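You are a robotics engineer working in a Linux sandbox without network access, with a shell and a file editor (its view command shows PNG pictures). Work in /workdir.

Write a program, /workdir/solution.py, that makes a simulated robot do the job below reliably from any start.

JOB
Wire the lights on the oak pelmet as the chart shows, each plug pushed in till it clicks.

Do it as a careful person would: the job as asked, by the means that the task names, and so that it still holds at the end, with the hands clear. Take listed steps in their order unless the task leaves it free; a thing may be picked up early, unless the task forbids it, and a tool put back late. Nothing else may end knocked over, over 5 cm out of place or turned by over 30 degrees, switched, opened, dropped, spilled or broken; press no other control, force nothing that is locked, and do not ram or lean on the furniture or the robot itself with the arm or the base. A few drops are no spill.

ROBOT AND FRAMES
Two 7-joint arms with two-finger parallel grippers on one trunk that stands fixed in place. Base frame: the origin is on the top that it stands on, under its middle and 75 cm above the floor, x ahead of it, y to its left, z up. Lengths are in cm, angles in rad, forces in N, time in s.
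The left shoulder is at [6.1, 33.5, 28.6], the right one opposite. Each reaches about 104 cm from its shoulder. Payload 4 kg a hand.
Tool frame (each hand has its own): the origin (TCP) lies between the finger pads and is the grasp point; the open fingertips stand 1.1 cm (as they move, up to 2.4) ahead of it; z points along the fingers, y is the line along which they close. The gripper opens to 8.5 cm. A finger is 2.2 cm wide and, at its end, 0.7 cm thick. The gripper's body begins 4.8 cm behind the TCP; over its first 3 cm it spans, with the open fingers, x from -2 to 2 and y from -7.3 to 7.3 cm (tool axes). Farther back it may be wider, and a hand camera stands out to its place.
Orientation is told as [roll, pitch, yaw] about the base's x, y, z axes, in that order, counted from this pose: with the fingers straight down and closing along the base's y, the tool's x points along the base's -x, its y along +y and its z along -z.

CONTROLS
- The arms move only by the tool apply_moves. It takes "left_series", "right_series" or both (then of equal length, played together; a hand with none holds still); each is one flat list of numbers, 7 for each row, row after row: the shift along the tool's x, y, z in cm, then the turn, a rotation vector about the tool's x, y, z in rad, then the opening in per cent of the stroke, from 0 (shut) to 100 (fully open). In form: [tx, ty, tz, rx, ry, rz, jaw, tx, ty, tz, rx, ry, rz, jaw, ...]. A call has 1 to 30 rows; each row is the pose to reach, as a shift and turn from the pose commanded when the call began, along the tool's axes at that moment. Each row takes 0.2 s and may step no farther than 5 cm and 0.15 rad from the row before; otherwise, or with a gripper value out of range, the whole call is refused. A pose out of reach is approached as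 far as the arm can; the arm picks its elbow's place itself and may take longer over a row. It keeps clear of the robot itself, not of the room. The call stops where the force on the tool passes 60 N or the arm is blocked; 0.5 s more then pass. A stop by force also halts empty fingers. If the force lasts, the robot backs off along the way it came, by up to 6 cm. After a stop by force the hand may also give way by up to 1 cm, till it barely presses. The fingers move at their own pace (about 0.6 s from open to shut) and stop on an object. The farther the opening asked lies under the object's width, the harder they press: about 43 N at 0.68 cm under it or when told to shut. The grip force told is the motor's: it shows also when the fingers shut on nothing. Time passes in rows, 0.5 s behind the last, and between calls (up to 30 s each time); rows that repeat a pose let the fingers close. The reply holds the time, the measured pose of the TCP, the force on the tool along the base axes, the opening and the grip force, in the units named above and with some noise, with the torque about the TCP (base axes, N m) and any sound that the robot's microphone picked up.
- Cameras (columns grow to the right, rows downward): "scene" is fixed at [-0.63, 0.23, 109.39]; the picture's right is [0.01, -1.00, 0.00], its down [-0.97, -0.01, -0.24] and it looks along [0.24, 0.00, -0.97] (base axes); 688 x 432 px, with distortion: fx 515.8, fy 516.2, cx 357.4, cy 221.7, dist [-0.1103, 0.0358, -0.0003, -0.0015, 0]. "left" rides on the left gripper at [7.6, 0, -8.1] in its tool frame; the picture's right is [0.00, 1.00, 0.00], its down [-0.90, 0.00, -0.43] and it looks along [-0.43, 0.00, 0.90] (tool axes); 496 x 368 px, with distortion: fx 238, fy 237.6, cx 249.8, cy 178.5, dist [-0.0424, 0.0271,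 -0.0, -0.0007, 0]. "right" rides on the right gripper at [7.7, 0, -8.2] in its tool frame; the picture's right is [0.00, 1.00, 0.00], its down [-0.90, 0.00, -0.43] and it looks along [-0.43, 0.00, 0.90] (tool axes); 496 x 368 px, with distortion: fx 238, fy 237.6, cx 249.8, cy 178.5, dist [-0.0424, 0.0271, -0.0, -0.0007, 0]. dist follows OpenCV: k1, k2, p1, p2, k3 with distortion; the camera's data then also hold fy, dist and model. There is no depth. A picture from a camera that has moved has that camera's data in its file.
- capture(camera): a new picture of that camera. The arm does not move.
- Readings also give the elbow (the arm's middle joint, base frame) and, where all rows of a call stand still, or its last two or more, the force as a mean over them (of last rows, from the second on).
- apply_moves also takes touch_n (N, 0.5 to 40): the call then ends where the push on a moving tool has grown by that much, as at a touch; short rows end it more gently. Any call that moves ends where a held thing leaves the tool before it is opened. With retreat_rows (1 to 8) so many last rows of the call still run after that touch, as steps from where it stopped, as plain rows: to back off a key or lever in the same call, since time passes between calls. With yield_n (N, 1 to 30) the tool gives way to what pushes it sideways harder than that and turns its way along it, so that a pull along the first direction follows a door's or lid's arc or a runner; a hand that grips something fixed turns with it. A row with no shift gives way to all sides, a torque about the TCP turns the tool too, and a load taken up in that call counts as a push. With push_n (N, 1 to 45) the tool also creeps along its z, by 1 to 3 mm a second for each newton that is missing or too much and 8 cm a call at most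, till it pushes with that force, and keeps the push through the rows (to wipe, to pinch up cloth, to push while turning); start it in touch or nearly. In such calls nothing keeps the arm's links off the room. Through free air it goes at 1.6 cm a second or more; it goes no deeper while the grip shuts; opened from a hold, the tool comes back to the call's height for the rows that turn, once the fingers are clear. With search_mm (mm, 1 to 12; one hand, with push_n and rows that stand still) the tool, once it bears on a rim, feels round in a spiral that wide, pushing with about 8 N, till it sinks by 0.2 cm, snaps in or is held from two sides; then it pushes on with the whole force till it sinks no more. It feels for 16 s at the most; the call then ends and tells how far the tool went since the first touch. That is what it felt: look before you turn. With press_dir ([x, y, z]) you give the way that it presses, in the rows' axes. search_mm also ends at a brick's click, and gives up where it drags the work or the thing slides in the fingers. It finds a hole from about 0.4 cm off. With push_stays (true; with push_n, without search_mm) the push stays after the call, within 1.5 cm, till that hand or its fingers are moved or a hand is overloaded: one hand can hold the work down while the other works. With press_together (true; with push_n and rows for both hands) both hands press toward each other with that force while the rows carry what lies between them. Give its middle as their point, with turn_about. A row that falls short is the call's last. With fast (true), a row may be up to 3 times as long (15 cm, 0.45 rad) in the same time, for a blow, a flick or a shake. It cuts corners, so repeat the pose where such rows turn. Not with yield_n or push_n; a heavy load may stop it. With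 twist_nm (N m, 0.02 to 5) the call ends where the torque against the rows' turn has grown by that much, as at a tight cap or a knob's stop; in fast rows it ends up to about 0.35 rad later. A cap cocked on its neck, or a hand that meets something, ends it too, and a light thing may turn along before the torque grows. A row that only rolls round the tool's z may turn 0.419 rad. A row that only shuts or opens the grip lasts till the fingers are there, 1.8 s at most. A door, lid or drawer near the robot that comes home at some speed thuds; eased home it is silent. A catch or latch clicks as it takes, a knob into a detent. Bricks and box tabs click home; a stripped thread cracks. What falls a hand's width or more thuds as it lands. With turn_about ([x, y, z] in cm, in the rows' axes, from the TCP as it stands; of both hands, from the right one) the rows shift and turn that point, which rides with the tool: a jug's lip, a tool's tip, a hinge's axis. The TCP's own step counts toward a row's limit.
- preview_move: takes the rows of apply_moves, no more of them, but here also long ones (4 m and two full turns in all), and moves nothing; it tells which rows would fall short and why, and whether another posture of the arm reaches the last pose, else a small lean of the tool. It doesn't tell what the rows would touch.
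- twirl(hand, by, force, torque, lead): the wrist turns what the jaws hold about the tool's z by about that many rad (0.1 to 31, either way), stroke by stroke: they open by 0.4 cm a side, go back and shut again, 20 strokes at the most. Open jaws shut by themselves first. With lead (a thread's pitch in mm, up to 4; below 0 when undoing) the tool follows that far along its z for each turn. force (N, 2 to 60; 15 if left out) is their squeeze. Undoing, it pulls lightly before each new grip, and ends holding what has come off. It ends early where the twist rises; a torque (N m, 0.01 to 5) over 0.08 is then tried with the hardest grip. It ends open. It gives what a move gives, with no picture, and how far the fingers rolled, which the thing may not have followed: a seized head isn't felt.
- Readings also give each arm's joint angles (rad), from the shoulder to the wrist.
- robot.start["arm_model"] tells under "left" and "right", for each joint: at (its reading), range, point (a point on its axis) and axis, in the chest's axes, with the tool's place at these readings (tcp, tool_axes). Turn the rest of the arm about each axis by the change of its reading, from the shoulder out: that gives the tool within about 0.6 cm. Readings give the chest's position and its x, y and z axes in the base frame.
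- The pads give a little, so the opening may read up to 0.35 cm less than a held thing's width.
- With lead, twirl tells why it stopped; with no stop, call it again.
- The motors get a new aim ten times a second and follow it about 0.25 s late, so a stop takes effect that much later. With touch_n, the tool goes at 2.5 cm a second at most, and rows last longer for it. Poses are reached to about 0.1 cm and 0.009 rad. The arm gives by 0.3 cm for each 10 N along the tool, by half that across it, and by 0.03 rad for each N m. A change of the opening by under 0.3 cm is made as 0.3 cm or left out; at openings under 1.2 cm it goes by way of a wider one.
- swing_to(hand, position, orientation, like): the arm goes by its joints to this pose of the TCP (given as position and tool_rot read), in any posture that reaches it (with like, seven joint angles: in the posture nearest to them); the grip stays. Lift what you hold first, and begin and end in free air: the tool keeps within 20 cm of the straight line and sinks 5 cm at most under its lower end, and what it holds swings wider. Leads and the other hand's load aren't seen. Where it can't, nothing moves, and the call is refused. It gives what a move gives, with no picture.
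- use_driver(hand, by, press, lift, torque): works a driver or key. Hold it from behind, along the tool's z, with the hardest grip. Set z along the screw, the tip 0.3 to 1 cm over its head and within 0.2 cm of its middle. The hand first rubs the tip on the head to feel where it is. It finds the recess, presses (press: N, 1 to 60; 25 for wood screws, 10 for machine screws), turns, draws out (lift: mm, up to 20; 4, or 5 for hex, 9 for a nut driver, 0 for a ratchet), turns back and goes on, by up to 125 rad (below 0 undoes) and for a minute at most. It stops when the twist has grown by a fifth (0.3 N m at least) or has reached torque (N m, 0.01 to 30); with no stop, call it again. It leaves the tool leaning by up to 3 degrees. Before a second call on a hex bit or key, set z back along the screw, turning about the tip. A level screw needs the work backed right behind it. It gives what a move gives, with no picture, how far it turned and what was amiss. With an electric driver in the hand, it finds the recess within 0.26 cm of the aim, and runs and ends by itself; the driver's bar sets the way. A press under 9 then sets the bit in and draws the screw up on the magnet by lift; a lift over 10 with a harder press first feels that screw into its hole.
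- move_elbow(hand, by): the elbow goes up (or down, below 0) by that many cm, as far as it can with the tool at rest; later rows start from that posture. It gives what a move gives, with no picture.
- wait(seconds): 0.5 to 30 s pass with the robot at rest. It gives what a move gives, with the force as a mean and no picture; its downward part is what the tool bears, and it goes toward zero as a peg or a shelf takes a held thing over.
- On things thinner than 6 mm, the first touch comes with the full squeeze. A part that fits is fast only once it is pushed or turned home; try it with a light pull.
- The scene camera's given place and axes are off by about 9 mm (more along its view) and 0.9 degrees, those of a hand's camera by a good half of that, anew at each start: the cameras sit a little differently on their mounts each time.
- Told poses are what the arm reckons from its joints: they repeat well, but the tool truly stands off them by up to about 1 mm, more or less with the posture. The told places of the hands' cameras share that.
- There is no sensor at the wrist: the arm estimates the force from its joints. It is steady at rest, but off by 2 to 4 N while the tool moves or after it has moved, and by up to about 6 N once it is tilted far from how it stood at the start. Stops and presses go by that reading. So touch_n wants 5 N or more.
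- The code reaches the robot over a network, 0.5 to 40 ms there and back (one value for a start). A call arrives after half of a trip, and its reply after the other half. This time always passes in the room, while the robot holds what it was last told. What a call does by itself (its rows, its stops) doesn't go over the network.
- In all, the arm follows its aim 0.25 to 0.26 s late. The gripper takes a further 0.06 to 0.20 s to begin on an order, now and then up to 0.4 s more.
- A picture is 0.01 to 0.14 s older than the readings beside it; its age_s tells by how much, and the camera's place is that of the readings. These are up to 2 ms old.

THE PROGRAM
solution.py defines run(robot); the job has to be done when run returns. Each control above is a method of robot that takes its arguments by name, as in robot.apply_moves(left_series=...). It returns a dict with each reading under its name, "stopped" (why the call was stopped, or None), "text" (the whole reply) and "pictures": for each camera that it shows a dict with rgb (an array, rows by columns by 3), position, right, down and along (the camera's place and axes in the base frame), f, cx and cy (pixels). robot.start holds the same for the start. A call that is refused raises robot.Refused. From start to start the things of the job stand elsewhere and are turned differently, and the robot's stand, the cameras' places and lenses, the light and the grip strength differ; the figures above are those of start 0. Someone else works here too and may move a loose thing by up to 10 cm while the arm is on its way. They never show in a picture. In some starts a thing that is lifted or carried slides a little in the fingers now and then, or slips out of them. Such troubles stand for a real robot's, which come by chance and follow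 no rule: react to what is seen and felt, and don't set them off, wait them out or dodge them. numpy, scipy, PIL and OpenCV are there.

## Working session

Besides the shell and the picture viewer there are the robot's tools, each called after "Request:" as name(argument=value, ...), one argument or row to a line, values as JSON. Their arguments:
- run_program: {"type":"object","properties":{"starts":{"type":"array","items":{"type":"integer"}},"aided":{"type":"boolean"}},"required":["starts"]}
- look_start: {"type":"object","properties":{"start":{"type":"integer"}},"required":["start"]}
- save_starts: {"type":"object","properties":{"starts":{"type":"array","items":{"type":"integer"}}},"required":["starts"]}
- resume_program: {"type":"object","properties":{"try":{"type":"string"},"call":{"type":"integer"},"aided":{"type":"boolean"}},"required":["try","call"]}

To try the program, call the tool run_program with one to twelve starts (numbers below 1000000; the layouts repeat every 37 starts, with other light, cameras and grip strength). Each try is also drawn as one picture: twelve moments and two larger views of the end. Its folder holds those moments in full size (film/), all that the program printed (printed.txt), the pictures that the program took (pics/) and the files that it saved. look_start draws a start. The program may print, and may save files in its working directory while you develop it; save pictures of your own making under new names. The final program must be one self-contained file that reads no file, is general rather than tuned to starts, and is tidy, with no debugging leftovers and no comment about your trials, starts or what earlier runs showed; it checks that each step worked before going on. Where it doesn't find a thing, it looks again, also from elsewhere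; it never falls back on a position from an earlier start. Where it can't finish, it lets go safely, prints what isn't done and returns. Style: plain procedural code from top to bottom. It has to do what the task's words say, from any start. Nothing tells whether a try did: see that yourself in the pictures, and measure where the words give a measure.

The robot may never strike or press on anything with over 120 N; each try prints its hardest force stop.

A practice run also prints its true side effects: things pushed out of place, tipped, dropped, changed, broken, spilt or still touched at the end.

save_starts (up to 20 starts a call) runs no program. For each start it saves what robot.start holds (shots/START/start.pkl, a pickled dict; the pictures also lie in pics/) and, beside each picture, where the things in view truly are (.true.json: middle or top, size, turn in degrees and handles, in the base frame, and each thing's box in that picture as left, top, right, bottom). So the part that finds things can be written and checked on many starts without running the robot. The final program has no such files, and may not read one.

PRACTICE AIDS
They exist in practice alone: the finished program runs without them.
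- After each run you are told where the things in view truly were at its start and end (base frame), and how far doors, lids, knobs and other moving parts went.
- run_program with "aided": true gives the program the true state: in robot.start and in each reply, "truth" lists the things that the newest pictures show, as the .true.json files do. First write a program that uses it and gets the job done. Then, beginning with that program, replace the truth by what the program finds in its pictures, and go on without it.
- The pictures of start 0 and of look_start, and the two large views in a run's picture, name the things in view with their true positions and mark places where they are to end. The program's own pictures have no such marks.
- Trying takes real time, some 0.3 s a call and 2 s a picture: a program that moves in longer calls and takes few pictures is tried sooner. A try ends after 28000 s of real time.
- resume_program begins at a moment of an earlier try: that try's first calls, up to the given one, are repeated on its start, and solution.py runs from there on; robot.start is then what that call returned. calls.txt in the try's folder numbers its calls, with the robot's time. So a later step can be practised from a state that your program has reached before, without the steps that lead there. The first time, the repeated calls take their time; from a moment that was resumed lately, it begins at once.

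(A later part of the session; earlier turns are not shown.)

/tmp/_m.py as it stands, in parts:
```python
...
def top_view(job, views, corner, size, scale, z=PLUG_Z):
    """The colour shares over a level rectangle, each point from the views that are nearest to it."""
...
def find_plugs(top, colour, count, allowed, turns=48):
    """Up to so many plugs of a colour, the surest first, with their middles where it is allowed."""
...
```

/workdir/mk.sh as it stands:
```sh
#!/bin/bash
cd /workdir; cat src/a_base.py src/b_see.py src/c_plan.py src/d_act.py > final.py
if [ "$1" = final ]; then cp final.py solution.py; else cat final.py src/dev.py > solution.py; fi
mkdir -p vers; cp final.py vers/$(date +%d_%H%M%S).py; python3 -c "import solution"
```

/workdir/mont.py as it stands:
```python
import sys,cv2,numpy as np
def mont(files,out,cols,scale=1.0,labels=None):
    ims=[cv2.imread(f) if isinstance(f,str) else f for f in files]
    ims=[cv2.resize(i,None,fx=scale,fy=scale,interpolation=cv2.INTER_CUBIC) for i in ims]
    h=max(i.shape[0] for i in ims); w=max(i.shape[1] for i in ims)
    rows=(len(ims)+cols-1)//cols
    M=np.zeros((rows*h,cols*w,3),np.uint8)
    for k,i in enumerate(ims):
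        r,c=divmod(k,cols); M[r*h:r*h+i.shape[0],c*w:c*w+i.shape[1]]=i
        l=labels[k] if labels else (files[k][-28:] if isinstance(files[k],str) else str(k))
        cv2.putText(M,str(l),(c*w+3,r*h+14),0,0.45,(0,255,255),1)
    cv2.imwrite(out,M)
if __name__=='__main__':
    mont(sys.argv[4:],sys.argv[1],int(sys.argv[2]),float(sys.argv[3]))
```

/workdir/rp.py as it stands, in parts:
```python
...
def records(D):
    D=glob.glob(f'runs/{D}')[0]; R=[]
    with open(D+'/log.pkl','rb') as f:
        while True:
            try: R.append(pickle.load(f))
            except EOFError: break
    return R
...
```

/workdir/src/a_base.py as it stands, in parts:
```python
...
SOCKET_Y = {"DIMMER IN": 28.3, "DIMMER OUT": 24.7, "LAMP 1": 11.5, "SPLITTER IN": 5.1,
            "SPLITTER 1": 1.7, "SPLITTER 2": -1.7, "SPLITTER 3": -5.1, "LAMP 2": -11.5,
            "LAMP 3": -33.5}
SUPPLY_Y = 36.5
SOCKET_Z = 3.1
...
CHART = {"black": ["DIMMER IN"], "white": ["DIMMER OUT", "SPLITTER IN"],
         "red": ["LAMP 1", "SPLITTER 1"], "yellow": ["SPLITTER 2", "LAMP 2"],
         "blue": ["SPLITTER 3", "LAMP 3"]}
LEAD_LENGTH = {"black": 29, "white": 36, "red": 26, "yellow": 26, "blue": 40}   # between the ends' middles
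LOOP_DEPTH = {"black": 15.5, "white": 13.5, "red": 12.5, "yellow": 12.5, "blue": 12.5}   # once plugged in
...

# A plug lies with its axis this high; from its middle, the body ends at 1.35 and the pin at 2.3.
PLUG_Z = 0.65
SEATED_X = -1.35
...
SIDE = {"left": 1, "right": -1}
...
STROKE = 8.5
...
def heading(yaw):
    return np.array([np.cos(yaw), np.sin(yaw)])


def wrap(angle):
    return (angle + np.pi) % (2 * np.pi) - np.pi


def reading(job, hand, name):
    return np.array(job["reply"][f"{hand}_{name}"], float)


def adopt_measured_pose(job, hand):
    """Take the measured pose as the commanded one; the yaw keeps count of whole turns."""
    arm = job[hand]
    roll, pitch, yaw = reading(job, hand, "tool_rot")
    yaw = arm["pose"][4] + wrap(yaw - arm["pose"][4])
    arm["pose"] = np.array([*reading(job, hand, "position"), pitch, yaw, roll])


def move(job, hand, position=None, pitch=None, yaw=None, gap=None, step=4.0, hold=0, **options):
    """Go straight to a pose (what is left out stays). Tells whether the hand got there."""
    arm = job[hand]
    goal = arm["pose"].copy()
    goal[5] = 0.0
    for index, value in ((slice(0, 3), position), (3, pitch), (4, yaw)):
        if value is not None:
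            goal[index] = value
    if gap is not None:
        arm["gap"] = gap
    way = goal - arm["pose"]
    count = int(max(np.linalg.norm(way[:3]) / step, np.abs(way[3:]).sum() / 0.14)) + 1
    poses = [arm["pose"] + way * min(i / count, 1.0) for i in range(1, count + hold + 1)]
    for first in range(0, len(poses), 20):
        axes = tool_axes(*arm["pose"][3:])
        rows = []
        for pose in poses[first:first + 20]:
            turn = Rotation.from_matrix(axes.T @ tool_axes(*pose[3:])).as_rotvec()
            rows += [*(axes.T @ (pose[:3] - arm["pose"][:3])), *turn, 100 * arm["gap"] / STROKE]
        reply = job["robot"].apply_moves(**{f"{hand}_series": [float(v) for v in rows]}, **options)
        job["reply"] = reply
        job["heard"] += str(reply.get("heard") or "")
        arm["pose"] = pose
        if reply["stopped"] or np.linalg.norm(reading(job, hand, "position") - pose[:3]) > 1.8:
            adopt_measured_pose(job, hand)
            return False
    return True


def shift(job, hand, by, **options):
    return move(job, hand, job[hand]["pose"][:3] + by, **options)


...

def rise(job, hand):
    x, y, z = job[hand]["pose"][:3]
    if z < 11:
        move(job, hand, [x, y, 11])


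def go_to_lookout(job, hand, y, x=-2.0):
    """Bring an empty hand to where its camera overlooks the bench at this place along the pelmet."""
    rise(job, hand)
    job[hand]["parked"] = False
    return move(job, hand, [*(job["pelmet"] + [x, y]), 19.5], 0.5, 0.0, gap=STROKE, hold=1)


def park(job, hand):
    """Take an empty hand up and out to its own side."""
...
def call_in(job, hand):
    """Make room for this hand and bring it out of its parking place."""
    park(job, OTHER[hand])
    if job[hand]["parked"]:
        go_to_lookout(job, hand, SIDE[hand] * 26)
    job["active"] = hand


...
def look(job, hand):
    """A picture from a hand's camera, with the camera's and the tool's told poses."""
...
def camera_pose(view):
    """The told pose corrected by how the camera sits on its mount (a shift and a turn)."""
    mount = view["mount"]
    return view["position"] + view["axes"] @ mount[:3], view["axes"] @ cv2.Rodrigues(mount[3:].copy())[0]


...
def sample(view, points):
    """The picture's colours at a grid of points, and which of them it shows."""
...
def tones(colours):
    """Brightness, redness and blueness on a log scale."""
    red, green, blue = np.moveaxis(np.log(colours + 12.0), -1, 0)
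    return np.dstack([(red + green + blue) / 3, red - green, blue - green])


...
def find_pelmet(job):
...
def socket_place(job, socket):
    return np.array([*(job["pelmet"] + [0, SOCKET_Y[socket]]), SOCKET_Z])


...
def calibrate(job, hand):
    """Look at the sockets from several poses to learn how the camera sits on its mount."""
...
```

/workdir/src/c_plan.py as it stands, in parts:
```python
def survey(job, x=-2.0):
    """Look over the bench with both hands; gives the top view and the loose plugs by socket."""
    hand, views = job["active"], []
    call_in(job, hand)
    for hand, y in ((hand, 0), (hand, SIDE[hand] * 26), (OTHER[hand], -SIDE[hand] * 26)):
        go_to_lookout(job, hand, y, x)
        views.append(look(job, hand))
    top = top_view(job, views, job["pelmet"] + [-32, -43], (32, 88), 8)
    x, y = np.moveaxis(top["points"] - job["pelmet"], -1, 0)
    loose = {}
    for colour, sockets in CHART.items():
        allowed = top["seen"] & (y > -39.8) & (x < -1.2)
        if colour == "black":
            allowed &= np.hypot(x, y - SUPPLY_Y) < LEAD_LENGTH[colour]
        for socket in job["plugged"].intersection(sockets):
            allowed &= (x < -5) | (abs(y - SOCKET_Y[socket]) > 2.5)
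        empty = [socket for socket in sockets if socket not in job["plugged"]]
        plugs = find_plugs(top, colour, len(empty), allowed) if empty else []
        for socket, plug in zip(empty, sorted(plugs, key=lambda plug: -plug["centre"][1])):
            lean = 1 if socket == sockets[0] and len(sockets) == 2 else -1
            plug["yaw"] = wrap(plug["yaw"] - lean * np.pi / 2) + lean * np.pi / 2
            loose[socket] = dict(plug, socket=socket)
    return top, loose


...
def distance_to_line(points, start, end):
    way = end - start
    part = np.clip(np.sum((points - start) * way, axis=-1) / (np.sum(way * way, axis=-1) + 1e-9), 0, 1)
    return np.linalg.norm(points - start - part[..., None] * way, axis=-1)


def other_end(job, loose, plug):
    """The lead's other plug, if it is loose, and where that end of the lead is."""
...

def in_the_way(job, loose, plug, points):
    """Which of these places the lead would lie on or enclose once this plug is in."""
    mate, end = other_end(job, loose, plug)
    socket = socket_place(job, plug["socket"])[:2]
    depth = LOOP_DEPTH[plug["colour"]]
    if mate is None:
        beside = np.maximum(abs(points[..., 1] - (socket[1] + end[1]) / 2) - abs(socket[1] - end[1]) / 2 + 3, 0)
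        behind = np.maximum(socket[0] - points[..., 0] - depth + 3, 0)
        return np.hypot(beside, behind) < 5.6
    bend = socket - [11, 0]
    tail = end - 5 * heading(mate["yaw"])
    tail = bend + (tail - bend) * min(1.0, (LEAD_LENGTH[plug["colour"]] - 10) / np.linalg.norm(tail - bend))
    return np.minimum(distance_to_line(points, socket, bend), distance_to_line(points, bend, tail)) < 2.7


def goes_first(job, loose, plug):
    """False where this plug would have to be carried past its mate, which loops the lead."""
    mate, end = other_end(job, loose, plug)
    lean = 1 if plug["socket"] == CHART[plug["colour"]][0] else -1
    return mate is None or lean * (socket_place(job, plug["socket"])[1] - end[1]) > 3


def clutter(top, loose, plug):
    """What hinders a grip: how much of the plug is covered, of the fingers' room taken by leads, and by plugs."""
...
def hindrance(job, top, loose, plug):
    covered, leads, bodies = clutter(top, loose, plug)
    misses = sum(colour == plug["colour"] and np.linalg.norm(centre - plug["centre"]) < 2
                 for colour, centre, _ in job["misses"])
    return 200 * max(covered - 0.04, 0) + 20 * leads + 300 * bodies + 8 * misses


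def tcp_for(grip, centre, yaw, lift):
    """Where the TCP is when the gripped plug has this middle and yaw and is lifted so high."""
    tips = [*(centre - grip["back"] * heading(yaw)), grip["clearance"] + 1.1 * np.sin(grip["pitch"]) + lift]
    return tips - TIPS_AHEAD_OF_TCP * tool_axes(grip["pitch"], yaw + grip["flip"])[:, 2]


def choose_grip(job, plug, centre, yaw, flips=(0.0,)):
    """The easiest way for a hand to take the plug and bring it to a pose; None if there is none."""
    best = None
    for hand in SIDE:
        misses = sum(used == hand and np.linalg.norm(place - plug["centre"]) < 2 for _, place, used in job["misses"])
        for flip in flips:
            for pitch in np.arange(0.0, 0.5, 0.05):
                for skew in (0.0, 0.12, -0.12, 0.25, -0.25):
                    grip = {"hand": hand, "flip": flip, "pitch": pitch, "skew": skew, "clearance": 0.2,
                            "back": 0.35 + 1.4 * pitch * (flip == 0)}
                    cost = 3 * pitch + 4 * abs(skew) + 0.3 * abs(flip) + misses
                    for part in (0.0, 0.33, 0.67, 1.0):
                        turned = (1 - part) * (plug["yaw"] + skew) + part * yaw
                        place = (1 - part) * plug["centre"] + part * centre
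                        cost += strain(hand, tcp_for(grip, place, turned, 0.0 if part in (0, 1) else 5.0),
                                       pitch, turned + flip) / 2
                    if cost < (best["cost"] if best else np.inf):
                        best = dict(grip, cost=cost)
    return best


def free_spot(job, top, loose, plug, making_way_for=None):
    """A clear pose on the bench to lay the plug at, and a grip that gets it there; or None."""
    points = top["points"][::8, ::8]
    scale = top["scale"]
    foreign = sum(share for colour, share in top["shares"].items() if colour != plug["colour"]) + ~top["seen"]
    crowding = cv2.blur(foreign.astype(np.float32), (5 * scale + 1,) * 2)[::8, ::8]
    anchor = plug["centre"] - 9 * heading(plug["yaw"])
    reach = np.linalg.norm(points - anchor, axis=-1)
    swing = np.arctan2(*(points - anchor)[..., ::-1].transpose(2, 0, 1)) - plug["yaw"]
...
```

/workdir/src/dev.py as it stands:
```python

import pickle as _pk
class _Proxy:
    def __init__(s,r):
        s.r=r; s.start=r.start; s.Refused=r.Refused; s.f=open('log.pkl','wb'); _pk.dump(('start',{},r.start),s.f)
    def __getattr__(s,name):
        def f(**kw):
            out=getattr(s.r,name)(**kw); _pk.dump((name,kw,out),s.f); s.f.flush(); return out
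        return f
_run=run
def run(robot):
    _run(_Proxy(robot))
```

View /workdir/v/a0.png

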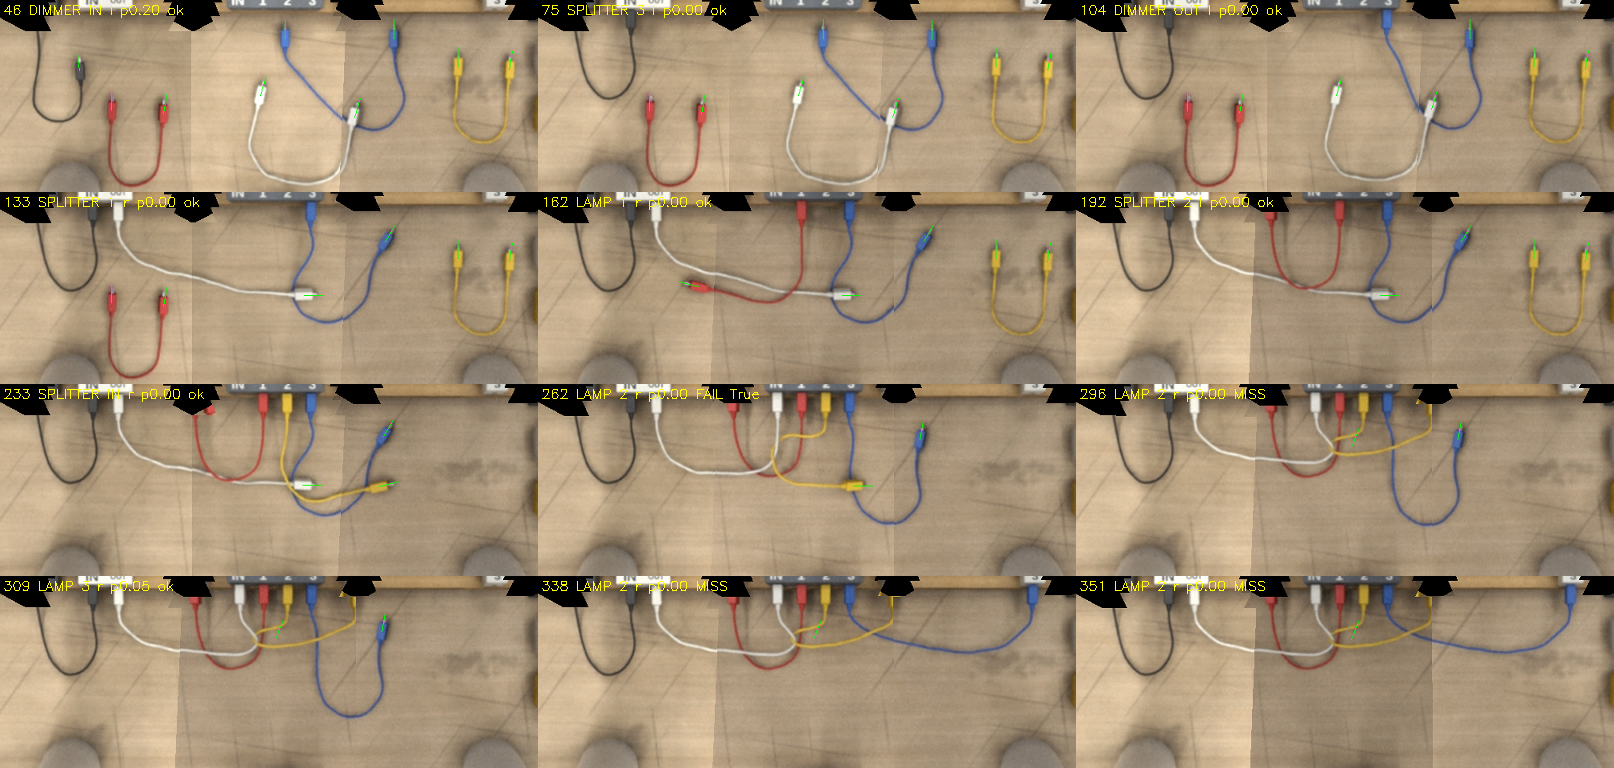

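View /workdir/v/a2.png

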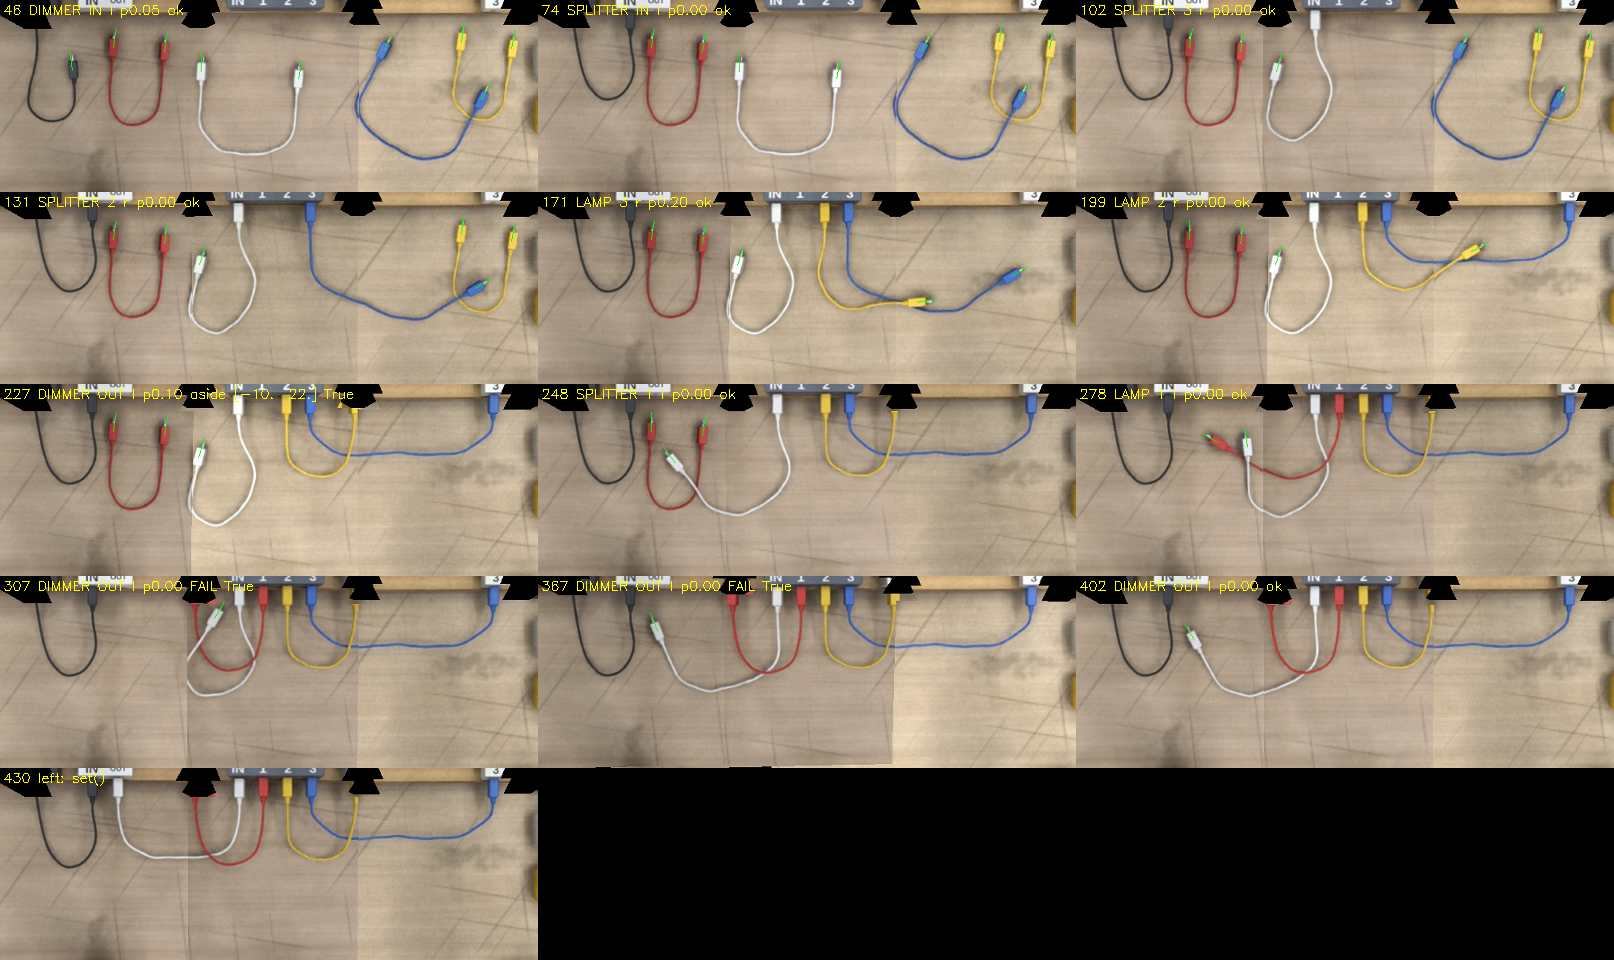

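```bash
cd /workdir; python3 view.py c 009_start0 266 291 yel; echo; python3 view.py c 009_start2 311 361 whi | cut -c1-150;  python3 view.py c 009_start2 371 396 whi | cut -c1-150
```

```text
266 cap right [('yel', [33.1, -0.7, 3.1], 0.0, 90), ('yel', [20.7, -5.1, 1.1], 268.0, 70)]
267 r [20.57, -5.19, 6.88] [-0.0, 0.0, -1.57] F [1, -1, 1] 2.39
268 r [20.61, -5.2, 2.85] [-0.0, 0.0, -1.57] F [3, -2, 0] 2.39
269 r [20.61, -5.2, 2.86] [-0.0, 0.0, -1.57] F [3, -2, 0] 1.4
270 cap right [('yel', [33.1, -0.7, 3.1], 0.0, 90), ('yel', [20.7, -5.0, 1.0], -90.0, 83)]
271 r [20.62, -5.21, 8.44] [-0.0, 0.0, -1.57] F [2, -1, -1] 1.4
272 r [29.89, -10.46, 8.39] [0.0, 0.0, -0.0] F [-1, 1, 0] 1.4
273 r [30.64, -10.41, 5.33] [0.0, 0.0, 0.0] F [1, -1, 0] 1.4
274 cap right [('yel', [33.1, -0.7, 3.1], 0.0, 90), ('yel', [30.5, -10.4, 3.5], 0.0, 83)]
275 r [31.84, -10.39, 5.33] [0.0, 0.0, 0.0] F [-1, 1, -1] 1.4
276 r [32.15, -10.43, 5.32] [0.0, 0.0, 0.0] F [0, 1, -1] 1.4
277 r [32.49, -10.47, 5.25] [-0.0, 0.0, 0.0] F [-2, -1, -1] 1.4
278 r [32.64, -10.5, 5.25] [0.0, 0.01, 0.0] F [-6, 0, -1] 1.4
279 r [32.68, -10.5, 5.25] [-0.0, 0.01, 0.01] F [-12, 1, 1] 1.4
280 r [32.77, -10.51, 5.26] [-0.0, 0.02, 0.01] F [-19, 1, 3] 1.4
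281 r [32.81, -10.51, 5.27] [-0.0, 0.03, 0.02] F [-24, 1, 4] 1.4
282 r [32.89, -10.5, 5.25] [-0.0, 0.04, 0.02] F [-31, 1, 5] 1.4
283 r [32.97, -10.52, 5.27] [-0.01, 0.04, 0.02] F [-36, -2, 7] 1.4
284 r [32.91, -10.5, 5.16] [0.0, -0.0, -0.0] F [4, -2, -2] 1.4
285 r [32.89, -10.49, 5.15] [0.0, -0.01, -0.0] F [1, -2, -2] 1.4 stopped in row 3 (right hand): the force on the tool changed by as much as was asked; the commanded pose now l
286 r [32.89, -10.5, 5.15] [0.01, -0.0, -0.01] F [2, -4, -2] 1.4 stopped in row 1 (right hand): the force on the tool changed by as much as was asked; the commanded pose now l
287 r [32.89, -10.49, 5.16] [0.0, -0.0, -0.0] F [2, -5, -3] 1.4 stopped in row 2 (right hand): the force on the tool changed by as much as was asked; the commanded pose now l
288 r [32.87, -10.34, 5.32] [0.0, -0.0, 0.0] F [1, -1, -1] 2.28
289 r [32.76, -10.37, 9.81] [0.0, 0.0, 0.0] F [1, 0, -1] 2.28
290 r [32.84, -10.38, 11.1] [0.0, 0.0, 0.0] F [1, 0, 0] 2.28

311 cap left [('whi', [34.9, 15.2, 1.2], -31.0, 72), ('whi', [38.0, 11.1, 3.1], 0.0, 91)]
312 l [35.17, 14.94, 6.84] [-0.0, 0.0, -0.48] F [0, 0, -2] 2.35
313 l [35.13, 14.82, 2.89] [-0.0, 0.0, -0.48] F [-1, -2, 0] 2.35
314 l [35.14, 14.95, 2.89] [0.0, 0.0, -0.48] F [1, -1, 0] 1.4
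315 cap left [('whi', [34.8, 15.1, 1.2], -27.0, 73), ('whi', [38.0, 11.1, 3.1], 0.0, 91)]
316 l [35.13, 14.95, 8.41] [0.0, 0.0, -0.48] F [0, 0, -2] 1.4
317 l [35.12, 30.68, 8.37] [0.0, 0.0, -0.0] F [0, 0, -2] 1.4
318 l [35.93, 30.69, 5.28] [0.0, 0.0, -0.0] F [-1, 1, -1] 1.4
319 cap left [('whi', [35.5, 30.7, 3.5], 0.0, 73), ('whi', [38.0, 11.1, 3.1], 0.0, 91)]
320 l [37.05, 30.69, 5.25] [0.0, 0.0, -0.0] F [0, 1, -1] 1.4
321 l [37.54, 30.69, 5.3] [0.0, 0.0, -0.0] F [0, 0, -1] 1.4
322 l [37.84, 30.7, 5.35] [0.0, 0.0, -0.0] F [0, 1, 0] 1.4
323 l [37.93, 30.73, 5.44] [0.0, 0.0, -0.0] F [-8, 0, 6] 1.4
324 l [37.95, 30.73, 5.45] [0.0, 0.01, -0.0] F [-14, 2, 7] 1.4
325 l [37.98, 30.73, 5.44] [0.0, 0.02, -0.0] F [-22, 1, 12] 1.4
326 l [38.04, 30.73, 5.43] [0.0, 0.03, -0.01] F [-27, 0, 10] 1.4
327 l [38.48, 30.73, 5.2] [0.0, 0.02, 0.0] F [-26, 1, 5] 1.4
328 l [38.49, 30.73, 5.21] [0.0, 0.03, -0.0] F [-34, 0, 7] 1.4
329 l [38.5, 30.73, 5.22] [0.0, 0.03, -0.0] F [-41, 1, 9] 1.4
330 l [38.44, 30.72, 5.17] [0.0, -0.01, 0.0] F [9, 3, -5] 1.4
331 l [35.44, 30.49, 5.08] [-0.0, 0.01, -0.01] F [2, 0, 0] 1.4
332 cap left [('whi', [34.5, 30.5, 3.3], 0.0, 83), ('whi', [38.0, 11.1, 3.1], 0.0, 91)]
333 l [36.63, 30.48, 5.07] [-0.0, 0.01, -0.01] F [0, 0, -1] 1.4
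334 l [36.96, 30.51, 5.08] [-0.0, 0.01, -0.01] F [-1, -1, -1] 1.4
335 l [37.41, 30.44, 5.02] [-0.0, 0.01, -0.01] F [0, 1, 0] 1.4
336 l [37.76, 30.47, 5.04] [-0.0, 0.01, -0.01] F [-1, 0, -1] 1.4
337 l [38.13, 30.51, 5.02] [-0.0, 0.01, -0.01] F [0, 1, 0] 1.4
338 l [38.14, 30.51, 5.04] [0.0, 0.02, -0.01] F [-9, 1, 3] 1.4
339 l [38.45, 30.72, 5.2] [0.0, 0.02, -0.0] F [-10, 5, 8] 1.4
340 l [38.47, 30.72, 5.2] [0.0, 0.02, -0.0] F [-17, 4, 8] 1.4
341 l [38.47, 30.72, 5.21] [0.0, 0.03, -0.0] F [-25, 5, 10] 1.4
342 l [38.48, 30.72, 5.21] [0.0, 0.03, -0.0] F [-33, 4, 15] 1.4
343 l [37.57, 30.49, 4.68] [-0.01, 0.01, -0.0] F [2, -1, -1] 1.4
344 l [37.53, 30.44, 5.49] [-0.01, -0.02, -0.0] F [0, -1, -1] 1.4
345 cap left [('whi', [36.7, 30.4, 3.6], 0.0, 85), ('whi', [38.0, 11.1, 3.1], 0.0, 91)]
346 l [38.09, 30.43, 5.5] [-0.01, -0.01, -0.0] F [-10, -2, 1] 1.4
347 l [38.1, 30.44, 5.51] [-0.01, 0.0, -0.01] F [-17, -2, 4] 1.4
348 l [38.12, 30.43, 5.52] [-0.01, 0.01, -0.01] F [-25, -1, 7] 1.4
349 l [38.2, 30.46, 5.45] [-0.01, 0.02, -0.01] F [-32, -2, 7] 1.4
350 l [38.45, 30.46, 5.27] [-0.01, 0.02, -0.01] F [-32, -2, 3] 1.4
351 l [38.49, 30.46, 5.26] [-0.01, 0.03, -0.0] F [-39, -1, 4] 1.4
352 l [38.5, 30.44, 5.28] [-0.01, 0.04, 0.0] F [-41, 2, 4] 1.4
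353 l [38.51, 30.43, 5.28] [-0.01, 0.04, 0.01] F [-43, 4, 4] 1.4
354 l [38.52, 30.43, 5.29] [-0.01, 0.05, 0.01] F [-45, 5, 4] 1.4
355 l [38.53, 30.42, 5.3] [-0.01, 0.07, 0.02] F [-47, 8, 5] 1.4
356 l [38.46, 30.52, 5.38] [-0.0, 0.01, -0.01] F [-19, -5, -4] 1.4
357 l [33.77, 30.64, 5.65] [0.0, -0.02, -0.0] F [2, 1, -1] 1.4
358 l [33.8, 30.61, 3.15] [0.0, -0.02, -0.0] F [1, 0, 1] 1.4
359 l [33.79, 30.61, 3.16] [0.0, -0.02, -0.0] F [1, 0, 1] 2.27
360 l [33.72, 30.67, 7.67] [0.0, -0.03, -0.0] F [1, 1, -1] 2.27
371 cap left [('whi', [32.9, 30.3, 0.7], 23.0, 90), ('whi', [38.0, 11.1, 3.1], 0.0, 91)]
372 l [34.13, 30.35, 6.78] [-0.0, -0.03, 0.43] F [-1, 0, 0] 2.35
373 l [34.28, 30.37, 2.83] [-0.0, -0.03, 0.43] F [1, 1, 0] 2.35
374 l [34.28, 30.38, 2.82] [-0.0, -0.03, 0.43] F [1, 1, 0] 1.4
375 cap left [('whi', [33.1, 29.9, 0.7], 24.0, 90), ('whi', [38.0, 11.1, 3.1], 0.0, 91)]
376 l [34.1, 30.34, 8.33] [-0.0, -0.03, 0.43] F [1, -1, -2] 1.4
377 l [36.22, 30.82, 8.31] [0.0, -0.04, 0.01] F [1, 0, -1] 1.4
378 l [37.09, 30.81, 5.32] [0.0, -0.03, 0.0] F [0, -1, -1] 1.4
379 cap left [('whi', [35.9, 30.8, 3.2], 0.0, 90), ('whi', [38.0, 11.1, 3.1], 0.0, 91)]
380 l [38.24, 30.86, 5.36] [0.0, -0.03, 0.01] F [1, -1, 0] 1.4
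381 l [38.41, 30.88, 5.36] [0.0, -0.02, 0.0] F [-3, -1, 0] 1.4
382 l [38.43, 30.88, 5.37] [0.0, -0.02, 0.0] F [-10, 0, 3] 1.4
383 l [38.46, 30.88, 5.38] [0.0, -0.01, 0.0] F [-18, -1, 5] 1.4
384 l [38.47, 30.87, 5.38] [0.0, 0.0, 0.0] F [-25, -3, 7] 1.4
385 l [38.48, 30.87, 5.38] [0.0, 0.0, 0.0] F [-33, -1, 9] 1.4
386 l [38.49, 30.87, 5.39] [0.0, 0.01, 0.0] F [-40, -3, 9] 1.4
387 l [38.5, 30.87, 5.4] [0.0, 0.02, 0.0] F [-42, -2, 9] 1.4
388 l [38.51, 30.86, 5.41] [0.0, 0.03, 0.01] F [-43, 2, 10] 1.4
389 l [38.52, 30.85, 5.42] [0.0, 0.04, 0.02] F [-45, 6, 11] 1.4
390 l [38.43, 30.75, 5.27] [0.01, -0.01, 0.0] F [-16, 2, 15] 1.4
391 l [38.38, 30.69, 5.14] [0.0, -0.04, 0.01] F [0, 0, -1] 1.4 stopped in row 3 (left hand): the force on the tool changed by as much as was asked; th
392 l [32.65, 30.73, 5.18] [0.0, -0.04, 0.01] F [0, 0, 0] 1.4
393 l [32.61, 30.75, 2.87] [0.0, -0.04, 0.01] F [0, -1, 0] 1.4 stopped in row 6 (left hand): the force on the tool changed by as much as was asked; th
394 l [32.62, 30.77, 2.87] [-0.0, -0.04, 0.01] F [0, 0, -1] 2.27
395 l [32.6, 30.77, 7.38] [-0.0, -0.04, 0.01] F [1, 0, -2] 2.27
```

```bash
cd /workdir; python3 view.py p 009_start2 141 155 250,60,400,300 0.9 4
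```

```text
(no output)
```

View /workdir/v/b.png

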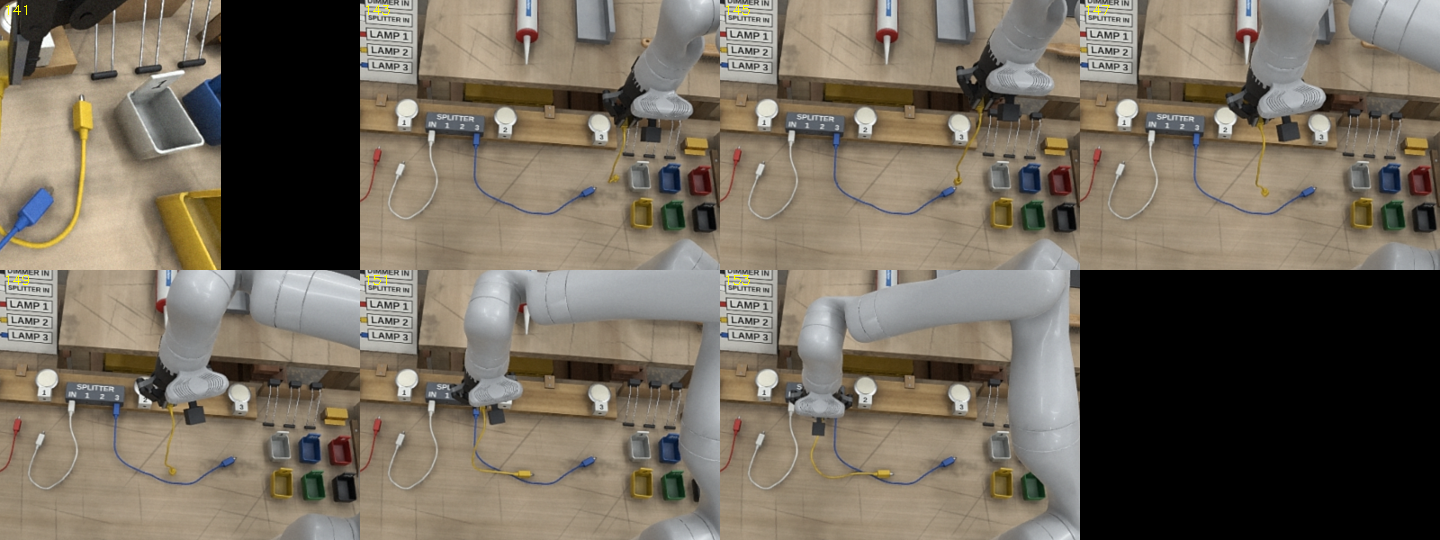

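```bash
cd /workdir; python3 - <<'E'
from rp import *
R=records('009_start0'); print(R[285][2]['text'][-700:]); 
for s in (0,2,11):
    R=records(f'009_start{s}'); print(s,[max(o.get(h+'_finger_force',0) for n,k,o in R) for h in ('left','right')], sum('out of reach' in o.get('text','') for n,k,o in R))
    for i,(n,k,o) in enumerate(R):
        for l in o.get('text','').split('\n'):
            if 'out of reach' in l: print(i,l[:200])
E
```

```text
7, -0.675, 1.876, 0.246, 1.084, 2.883]
left_elbow: [9.11, 47.6, 67.9]
right_position: [32.89, -10.49, 5.15]
right_tool_rot: [0.002, -0.009, -0.005]
right_contact_force: [1.0, -2.1, -1.8]
right_torque: [0.03, 0.02, -0.23]
right_finger_gap: 1.4
right_finger_force: 42.7
right_joint angles: [0.305, 0.618, -0.539, 2.154, 0.648, 0.524, 1.799]
right_elbow: [29.22, -26.3, 63.1]
right joints allow a turn about the tool's z of: [6.283, -1.745]
chest position: [0.02, -0.02, 28.57]
chest axes: [[1.0, 0.0, 0.0], [0.0, 1.0, 0.0], [0.0, 0.0, 1.0]]
stopped in row 3 (right hand): the force on the tool changed by as much as was asked; the commanded pose now lies on the row's line, as far along as the tool got
0 [43.3, 43.4] 0
2 [26.6, 26.7] 0
11 [39.3, 39.4] 0
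```

```bash
cd /workdir; python3 - <<'E'
s=open('src/a_base.py').read()
old=s[s.index('        if reply["stopped"] or np.linalg'):s.index('def shift(')]
s=s.replace(old,'''        if reply["stopped"] or "out of reach" in reply["text"]:
            adopt_measured_pose(job, hand)
            if reply["stopped"] or np.linalg.norm(arm["pose"][:3] - pose[:3]) > 0.5:
                return False
    return True


''')
old=s[s.index('def rise('):s.index('def go_to_lookout')]
s=s.replace(old,'''def rise(job, hand):
    """Lift an empty hand clear of the pelmet, and take stock of its pose there."""
    x, y, z = job[hand]["pose"][:3]
    if z < 11:
        move(job, hand, [x, y, 11])
    adopt_measured_pose(job, hand)


''')
open('src/a_base.py','w').write(s)

s=open('src/c_plan.py').read()
old=s[s.index('def in_the_way('):s.index('def goes_first')]
s=s.replace(old,'''def in_the_way(job, loose, plug, points):
    """Which of these places the plug's lead is going to lie on or enclose."""
    colour, (x, y) = plug["colour"], np.moveaxis(points - job["pelmet"], -1, 0)
    ends = [SOCKET_Y[socket] for socket in CHART[colour]] + [SUPPLY_Y]
    beside = np.maximum(abs(y - (ends[0] + ends[1]) / 2) - abs(ends[0] - ends[1]) / 2 + 3, 0)
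    loop = np.hypot(beside, np.maximum(3 - x - LOOP_DEPTH[colour], 0)) < 5.6
    mate, end = other_end(job, loose, plug)
    if mate is None:
        return loop
    socket = socket_place(job, plug["socket"])[:2]
    bend = socket - [11, 0]
    tail = end - 5 * heading(mate["yaw"])
    tail = bend + (tail - bend) * min(1.0, (LEAD_LENGTH[colour] - 11) / np.linalg.norm(tail - bend))
    trail = np.minimum(distance_to_line(points, socket, bend), distance_to_line(points, bend, tail)) < 2.7
    return trail if colour == "blue" else trail | loop


''')
old=s[s.index('def free_spot('):]
s=s.replace(old,'''def free_spot(job, top, loose, plug, yaw, making_way_for=None):
    """A clear place to lay the plug at with this yaw, and a grip that gets it there; or None."""
    scale = top["scale"]
    points = top["points"][::scale, ::scale]
    foreign = sum(share for colour, share in top["shares"].items() if colour != plug["colour"]) + ~top["seen"]
    crowding = cv2.blur(foreign.astype(np.float32), (5 * scale + 1,) * 2)[::scale, ::scale]
    mate, end = other_end(job, loose, plug)
    x, y = np.moveaxis(points - job["pelmet"], -1, 0)
    cost = 0.15 * np.linalg.norm(points - plug["centre"], axis=-1) + 25 * crowding
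    cost[(x > -5) | (y < -36) | (y > 41) | (points[..., 0] < 13)] = np.inf
    cost[plug["side"] * (points[..., 1] - end[1]) < 5] = np.inf
    if mate is None:
        cost[np.linalg.norm(points - end, axis=-1) > LEAD_LENGTH[plug["colour"]] - 6] = np.inf
    for other in loose.values():
        if other is not plug:
            cost += 3 * np.maximum(5 - np.linalg.norm(points - other["centre"], axis=-1), 0)
    if making_way_for:
        for offset in ([0, 0], [1.7, 0], [0, 1], [0, -1]):
            cost[in_the_way(job, loose, making_way_for, points + offset)] = np.inf
    for index in np.argsort(cost, axis=None)[:90:3]:
        index = np.unravel_index(index, cost.shape)
        grip = cost[index] < np.inf and choose_grip(job, plug, points[index], yaw, (0.0, np.pi, -np.pi))
        if grip:
            return plug, grip, (points[index], yaw)
    return None


def blockers_of(job, loose, plug):
    return [other for other in loose.values()
            if other["colour"] != plug["colour"] and in_the_way(job, loose, plug, other["centre"])]


def choose_step(job, top, loose):
    """The next step as (plug, grip, spot): into its socket where spot is None, else aside.

    Leads are wired one after the other, each on top of the last, so that none hooks round another.
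    """
    options = []
    for socket, plug in loose.items():
        if goes_first(job, loose, plug):
            begun = plug["colour"] != "blue" and job["plugged"].intersection(CHART[plug["colour"]])
            cost = TURN[socket] - 12 * bool(begun) + hindrance(job, top, loose, plug)
            options.append((cost + 3 * len(blockers_of(job, loose, plug)), plug))
    for _, plug in sorted(options, key=lambda option: option[0]):
        for other in sorted(blockers_of(job, loose, plug), key=lambda other: hindrance(job, top, loose, other)):
            if hindrance(job, top, loose, other) < 10 and job["asides"].count(other["socket"]) < 2:
                if other["socket"] in ("SPLITTER 3", "DIMMER IN") and not blockers_of(job, loose, other):
                    plug = other
                    break
                step = free_spot(job, top, loose, other, other["yaw"], plug)
                if step:
                    return step
        grip = choose_grip(job, plug, socket_place(job, plug["socket"])[:2] + [-3, 0], 0.0)
        step = (plug, grip, None) if grip else free_spot(job, top, loose, plug, 0.0)
        if step:
            return step
    return None
''')
s=s.replace('''            lean = 1 if socket == sockets[0] and len(sockets) == 2 else -1
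            plug["yaw"] = wrap(plug["yaw"] - lean * np.pi / 2) + lean * np.pi / 2
            loose[socket] = dict(plug, socket=socket)
''','''            side = -1 if socket == sockets[-1] else 1
            yaw = wrap(plug["yaw"] - side * np.pi / 2) + side * np.pi / 2
            loose[socket] = dict(plug, socket=socket, side=side, yaw=yaw)
''').replace('''    lean = 1 if plug["socket"] == CHART[plug["colour"]][0] else -1
    return mate is None or lean * (''','''    return mate is None or plug["side"] * (''')
s=s.replace('"back": 0.35 + 1.4 * pitch * (flip == 0)','"back": 0.6 + 1.0 * pitch if flip == 0 else 0.0')
s=s.replace('def choose_grip(job, plug, centre, yaw, flips=(0.0,)):','def choose_grip(job, plug, centre, yaw, flips=(0.0,), hands=tuple(SIDE)):').replace('''    best = None
    for hand in SIDE:''','''    best = None
    for hand in hands:''')
open('src/c_plan.py','w').write(s)
s=open('src/a_base.py').read()
old=s[s.index('ORDER = '):s.index('# A plug lies')]
s=s.replace(old,'''TURN = {"DIMMER IN": 0, "SPLITTER 1": 1, "LAMP 1": 1.5, "DIMMER OUT": 3, "SPLITTER IN": 5,
        "SPLITTER 3": 12, "SPLITTER 2": 14, "LAMP 2": 15, "LAMP 3": 20}   # the lower, the sooner

''')
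open('src/a_base.py','w').write(s)
E
cat > src/d_act.py <<'E'


# ---------------------------------------------------------------- handling a plug

def carry(job, grip, centre, yaw, lift, **options):
    """Move the hand so that the plug in it, or to be in it, comes to this pose."""
    return move(job, grip["hand"], tcp_for(grip, centre, yaw, lift), grip["pitch"], yaw + grip["flip"], **options)


def holding(job, hand):
    return 1.15 < reading(job, hand, "finger_gap") < 1.6


def let_go(job, hand):
    move(job, hand, gap=2.3)
    shift(job, hand, [0, 0, 5], step=2.5)


def look_closely(job, plug, hand, leeway):
    """Find the plug again in a new picture; gives it with the camera's place and the top view."""
    view = look(job, hand)
    top = top_view(job, [view], plug["centre"] - 8, (16, 16), 14)
    near = top["seen"] & (np.linalg.norm(top["points"] - plug["centre"], axis=-1) < leeway)
    found = find_plugs(top, plug["colour"], 1, near, 120)
    return (found[0] if found else None), camera_pose(view)[0], top


def pick(job, loose, plug, grip):
    """Look at the plug from above and aslant, then grip it. Tells whether the hand holds it."""
    hand, pitch = grip["hand"], grip["pitch"]
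    call_in(job, hand)
    yaw = plug["yaw"] + grip["skew"]
    ahead = (7.6 * np.cos(pitch) - 10.4 * np.sin(pitch)) * heading(yaw + grip["flip"])
    if job[hand]["pose"][2] > 14:
        carry(job, grip, plug["centre"] + ahead, yaw, 11.0, gap=STROKE)
    carry(job, grip, plug["centre"] + ahead, yaw, 6.5, gap=STROKE, hold=2)
    above, first_eye, top = look_closely(job, plug, hand, 3.0)
    if not above or abs(wrap(above["yaw"] - plug["yaw"])) > 0.7:
        return False
    plug["centre"], plug["yaw"] = above["centre"], plug["yaw"] + wrap(above["yaw"] - plug["yaw"])
    yaw = plug["yaw"] + grip["skew"]
    carry(job, grip, plug["centre"] - (7.6 - np.linalg.norm(ahead)) * heading(yaw + grip["flip"]), yaw, 6.0)
    aslant, second_eye, _ = look_closely(job, plug, hand, 2.0)
    if not aslant:
        return False
    slopes = [(eye[:2] - found["centre"]) / (eye[2] - PLUG_Z)
              for eye, found in ((first_eye, above), (second_eye, aslant))]
    apart = slopes[0] - slopes[1]
    raised = (aslant["centre"] - above["centre"]) @ apart / (apart @ apart + 0.005)
    plug["centre"], plug["raised"] = above["centre"] + raised * slopes[0], raised
    cables = clutter(top, loose, plug)[1]
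    grip["clearance"] = max(0.52 if cables > 0.03 else 0.2, raised - 0.1)
    if not carry(job, grip, plug["centre"], yaw, 4.0, gap=2.4 + 3 * abs(grip["skew"]), hold=3):
        return False
    carry(job, grip, plug["centre"], yaw, 0.0, step=0.5, touch_n=8)
    if reading(job, hand, "position")[2] > tcp_for(grip, plug["centre"], yaw, 0.35)[2]:
        shift(job, hand, [0, 0, 4])
        return False
    move(job, hand, gap=0.0)
    if not holding(job, hand):
        let_go(job, hand)
        return False
    return True


def front_offset(job, grip):
    """How far ahead of its due place the camera sees the front edge of the held plug."""
    view = look(job, grip["hand"])
    yaw = job[grip["hand"]]["pose"][4]
    middle = view["tcp"] - tcp_for(grip, np.zeros(2), yaw, 0.0) + [0, 0, 2 * PLUG_Z]
    along = np.arange(-0.8, 3.0, 0.025)
    u, v = np.meshgrid(along, [-0.48, -0.4, -0.32, 0.32, 0.4, 0.48])
    points = middle + u[..., None] * [*heading(yaw), 0] + v[..., None] * [*heading(yaw + np.pi / 2), 0]
    tone = cv2.GaussianBlur(tones(sample(view, points)[0]).mean(axis=0, keepdims=True), (0, 0), 2)[0]
    change = np.linalg.norm((tone[8:] - tone[:-8]) * [1, 2, 2], axis=1)
    edges = (change > 0.5 * change.max()) & (change >= np.roll(change, -1))
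    return along[np.argmax(edges) + 4] - 1.35


def bring(job, plug, grip, centre, yaw, lift):
    """Lift the plug and carry it to above a pose, stopping if its lead catches."""
    return (carry(job, grip, plug["centre"], plug["yaw"] + grip["skew"], lift, touch_n=9)
            and carry(job, grip, centre, yaw, lift, touch_n=9) and holding(job, grip["hand"]))


def lift_across(job, plug, grip, mate, centre):
    """Lift the whole lead off the bench, so that it drags nothing along, and lay it toward the socket."""
    length, side = LEAD_LENGTH[plug["colour"]], plug["side"]
    if not carry(job, grip, plug["centre"], plug["yaw"] + grip["skew"], 8.0, touch_n=9):
        return False
    start = np.array([max(mate["centre"][0] + 1, 27), mate["centre"][1]])
    for place, turn, lift in ((start + [0, 5 * side], 0.0, length - 3), (start + [0, 8 * side], 0.0, length + 4),
                              (centre - [5, 13 * side], 0.3 * side, length + 4),
                              (centre - [5, 12 * side], 0.3 * side, length - 1),
                              (centre - [1, 4 * side], 0.3 * side, 14), (centre, 0.0, 5.5)):
        carry(job, grip, place, turn, lift, step=1.0, hold=2)
        if job["reply"]["stopped"] or not holding(job, grip["hand"]):
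            return False
    return True


def lay_down(job, grip):
    """Lower whatever the hand holds onto the bench, clear of the pelmet, and let go."""
    hand = grip["hand"]
    x, y, z, _, yaw, _ = job[hand]["pose"]
    grounded = tcp_for(grip, np.zeros(2), yaw, 0.05)
    x = min(x, job["pelmet"][0] - 5.5 + grounded[0])
    if holding(job, hand):
        move(job, hand, [x, y, z], touch_n=9)
        move(job, hand, [x, y, grounded[2]], step=0.5, touch_n=6)
    let_go(job, hand)
    return np.array([x, y]) - grounded[:2]


def push_in(job, grip, face):
    """Push the plug along x in short steps till it clicks. Backs off if it doesn't."""
    hand = grip["hand"]
    start = job[hand]["pose"][:3].copy()
    seated = tcp_for(grip, np.array([face + SEATED_X, 0.0]), 0.0, 0.0)[0]
    rest = reading(job, hand, "contact_force")[0]
    job["heard"] = ""
    for depth in np.arange(-0.9, 3.2, 0.4):
        moved = move(job, hand, [seated + depth, *start[1:]], step=0.4)
        x, push = reading(job, hand, "position")[0], rest - reading(job, hand, "contact_force")[0]
        if "snap" in job["heard"] or "click" in job["heard"]:
            move(job, hand, [x + 0.1, *start[1:]])
            return True
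        if not moved or push > (13 if x < seated - 0.8 else 42) or x > seated + 0.7:
            break
    move(job, hand, start, step=0.6)
    return False


def wire(job, loose, plug, grip):
    """Take a plug to its socket and push it home. One that sits askew is laid down and gripped anew."""
    hand, socket = grip["hand"], socket_place(job, plug["socket"])[:2]
    mate, end = other_end(job, loose, plug)
    dragged = mate and np.linalg.norm(socket - [11, 0] - end) > LEAD_LENGTH[plug["colour"]] - 6
    for attempt in range(4):
        if not pick(job, loose, plug, grip):
            return "miss"
        look(job, hand)
        if attempt == 0 and dragged and plug["colour"] == "yellow":
            there = lift_across(job, plug, grip, mate, socket - [5.5, 0])
        else:
            there = bring(job, plug, grip, socket - [5.5, 0], 0.0, 5.5)
        if not there:
            lay_down(job, grip)
            return "caught"
        offset = front_offset(job, grip)
        print(f"  r{plug['raised']:.2f} o{offset:.2f}")
        if attempt > 1 or plug["raised"] < 0.25 and abs(offset) < 0.3:
            if carry(job, grip, socket - [3.4, 0], 0.0, SOCKET_Z - PLUG_Z, step=0.5, touch_n=8):
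                look(job, hand)
                if push_in(job, grip, socket[0]):
                    job["plugged"].add(plug["socket"])
                    let_go(job, hand)
                    return "ok"
                print("  nopush")
        plug["centre"], plug["yaw"] = lay_down(job, grip), 0.0
        grip = choose_grip(job, plug, socket - [3, 0], 0.0, hands=(hand,)) or grip
    return "fail"


def run(robot):
    job = {"robot": robot, "reply": robot.start, "heard": "", "plugged": set(), "misses": [], "asides": []}
    for hand in SIDE:
        job[hand] = {"pose": np.zeros(6), "gap": STROKE, "parked": False, "mount": np.zeros(6)}
        adopt_measured_pose(job, hand)
    if not (find_pelmet(job) and calibrate(job, "right") and calibrate(job, "left")):
        print("Not done: the pelmet's sockets were not found, so nothing is wired.")
        return
    for _ in range(18):
        top, loose = survey(job)
        step = choose_step(job, top, loose)
        if step is None or len(job["misses"]) > 4:
            break
        plug, grip, spot = step
        socket = plug["socket"]
        if not spot:
            result = wire(job, loose, plug, grip)
        elif pick(job, loose, plug, grip):
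            job["asides"].append(socket)
            result = f"aside {np.round(spot[0] - job['pelmet'])} {bring(job, plug, grip, *spot, 2.0)}"
            lay_down(job, grip)
        else:
            result = "miss"
        if result in ("miss", "caught", "fail"):
            job["misses"].append((plug["colour"], plug["centre"], grip["hand"]))
        print(socket[0] + socket.split()[1], grip["hand"][0], result)
    for hand in SIDE:
        park(job, hand)
    print("left:", set(SOCKET_Y) - job["plugged"])
E
python3 - <<'E'
s=open('/workdir/src/dev.py').read()
s=s.replace('''    _run(_Proxy(robot))
''','''    import builtins
    L=[]
    globals()['print']=lambda *a: L.append(' '.join(str(x) for x in a).strip())
    try: _run(_Proxy(robot))
    finally: builtins.print('; '.join(l for l in L if not l.startswith('r')))
''')
open('/workdir/src/dev.py','w').write(s)
E
./mk.sh
```

```text
(no output)
```

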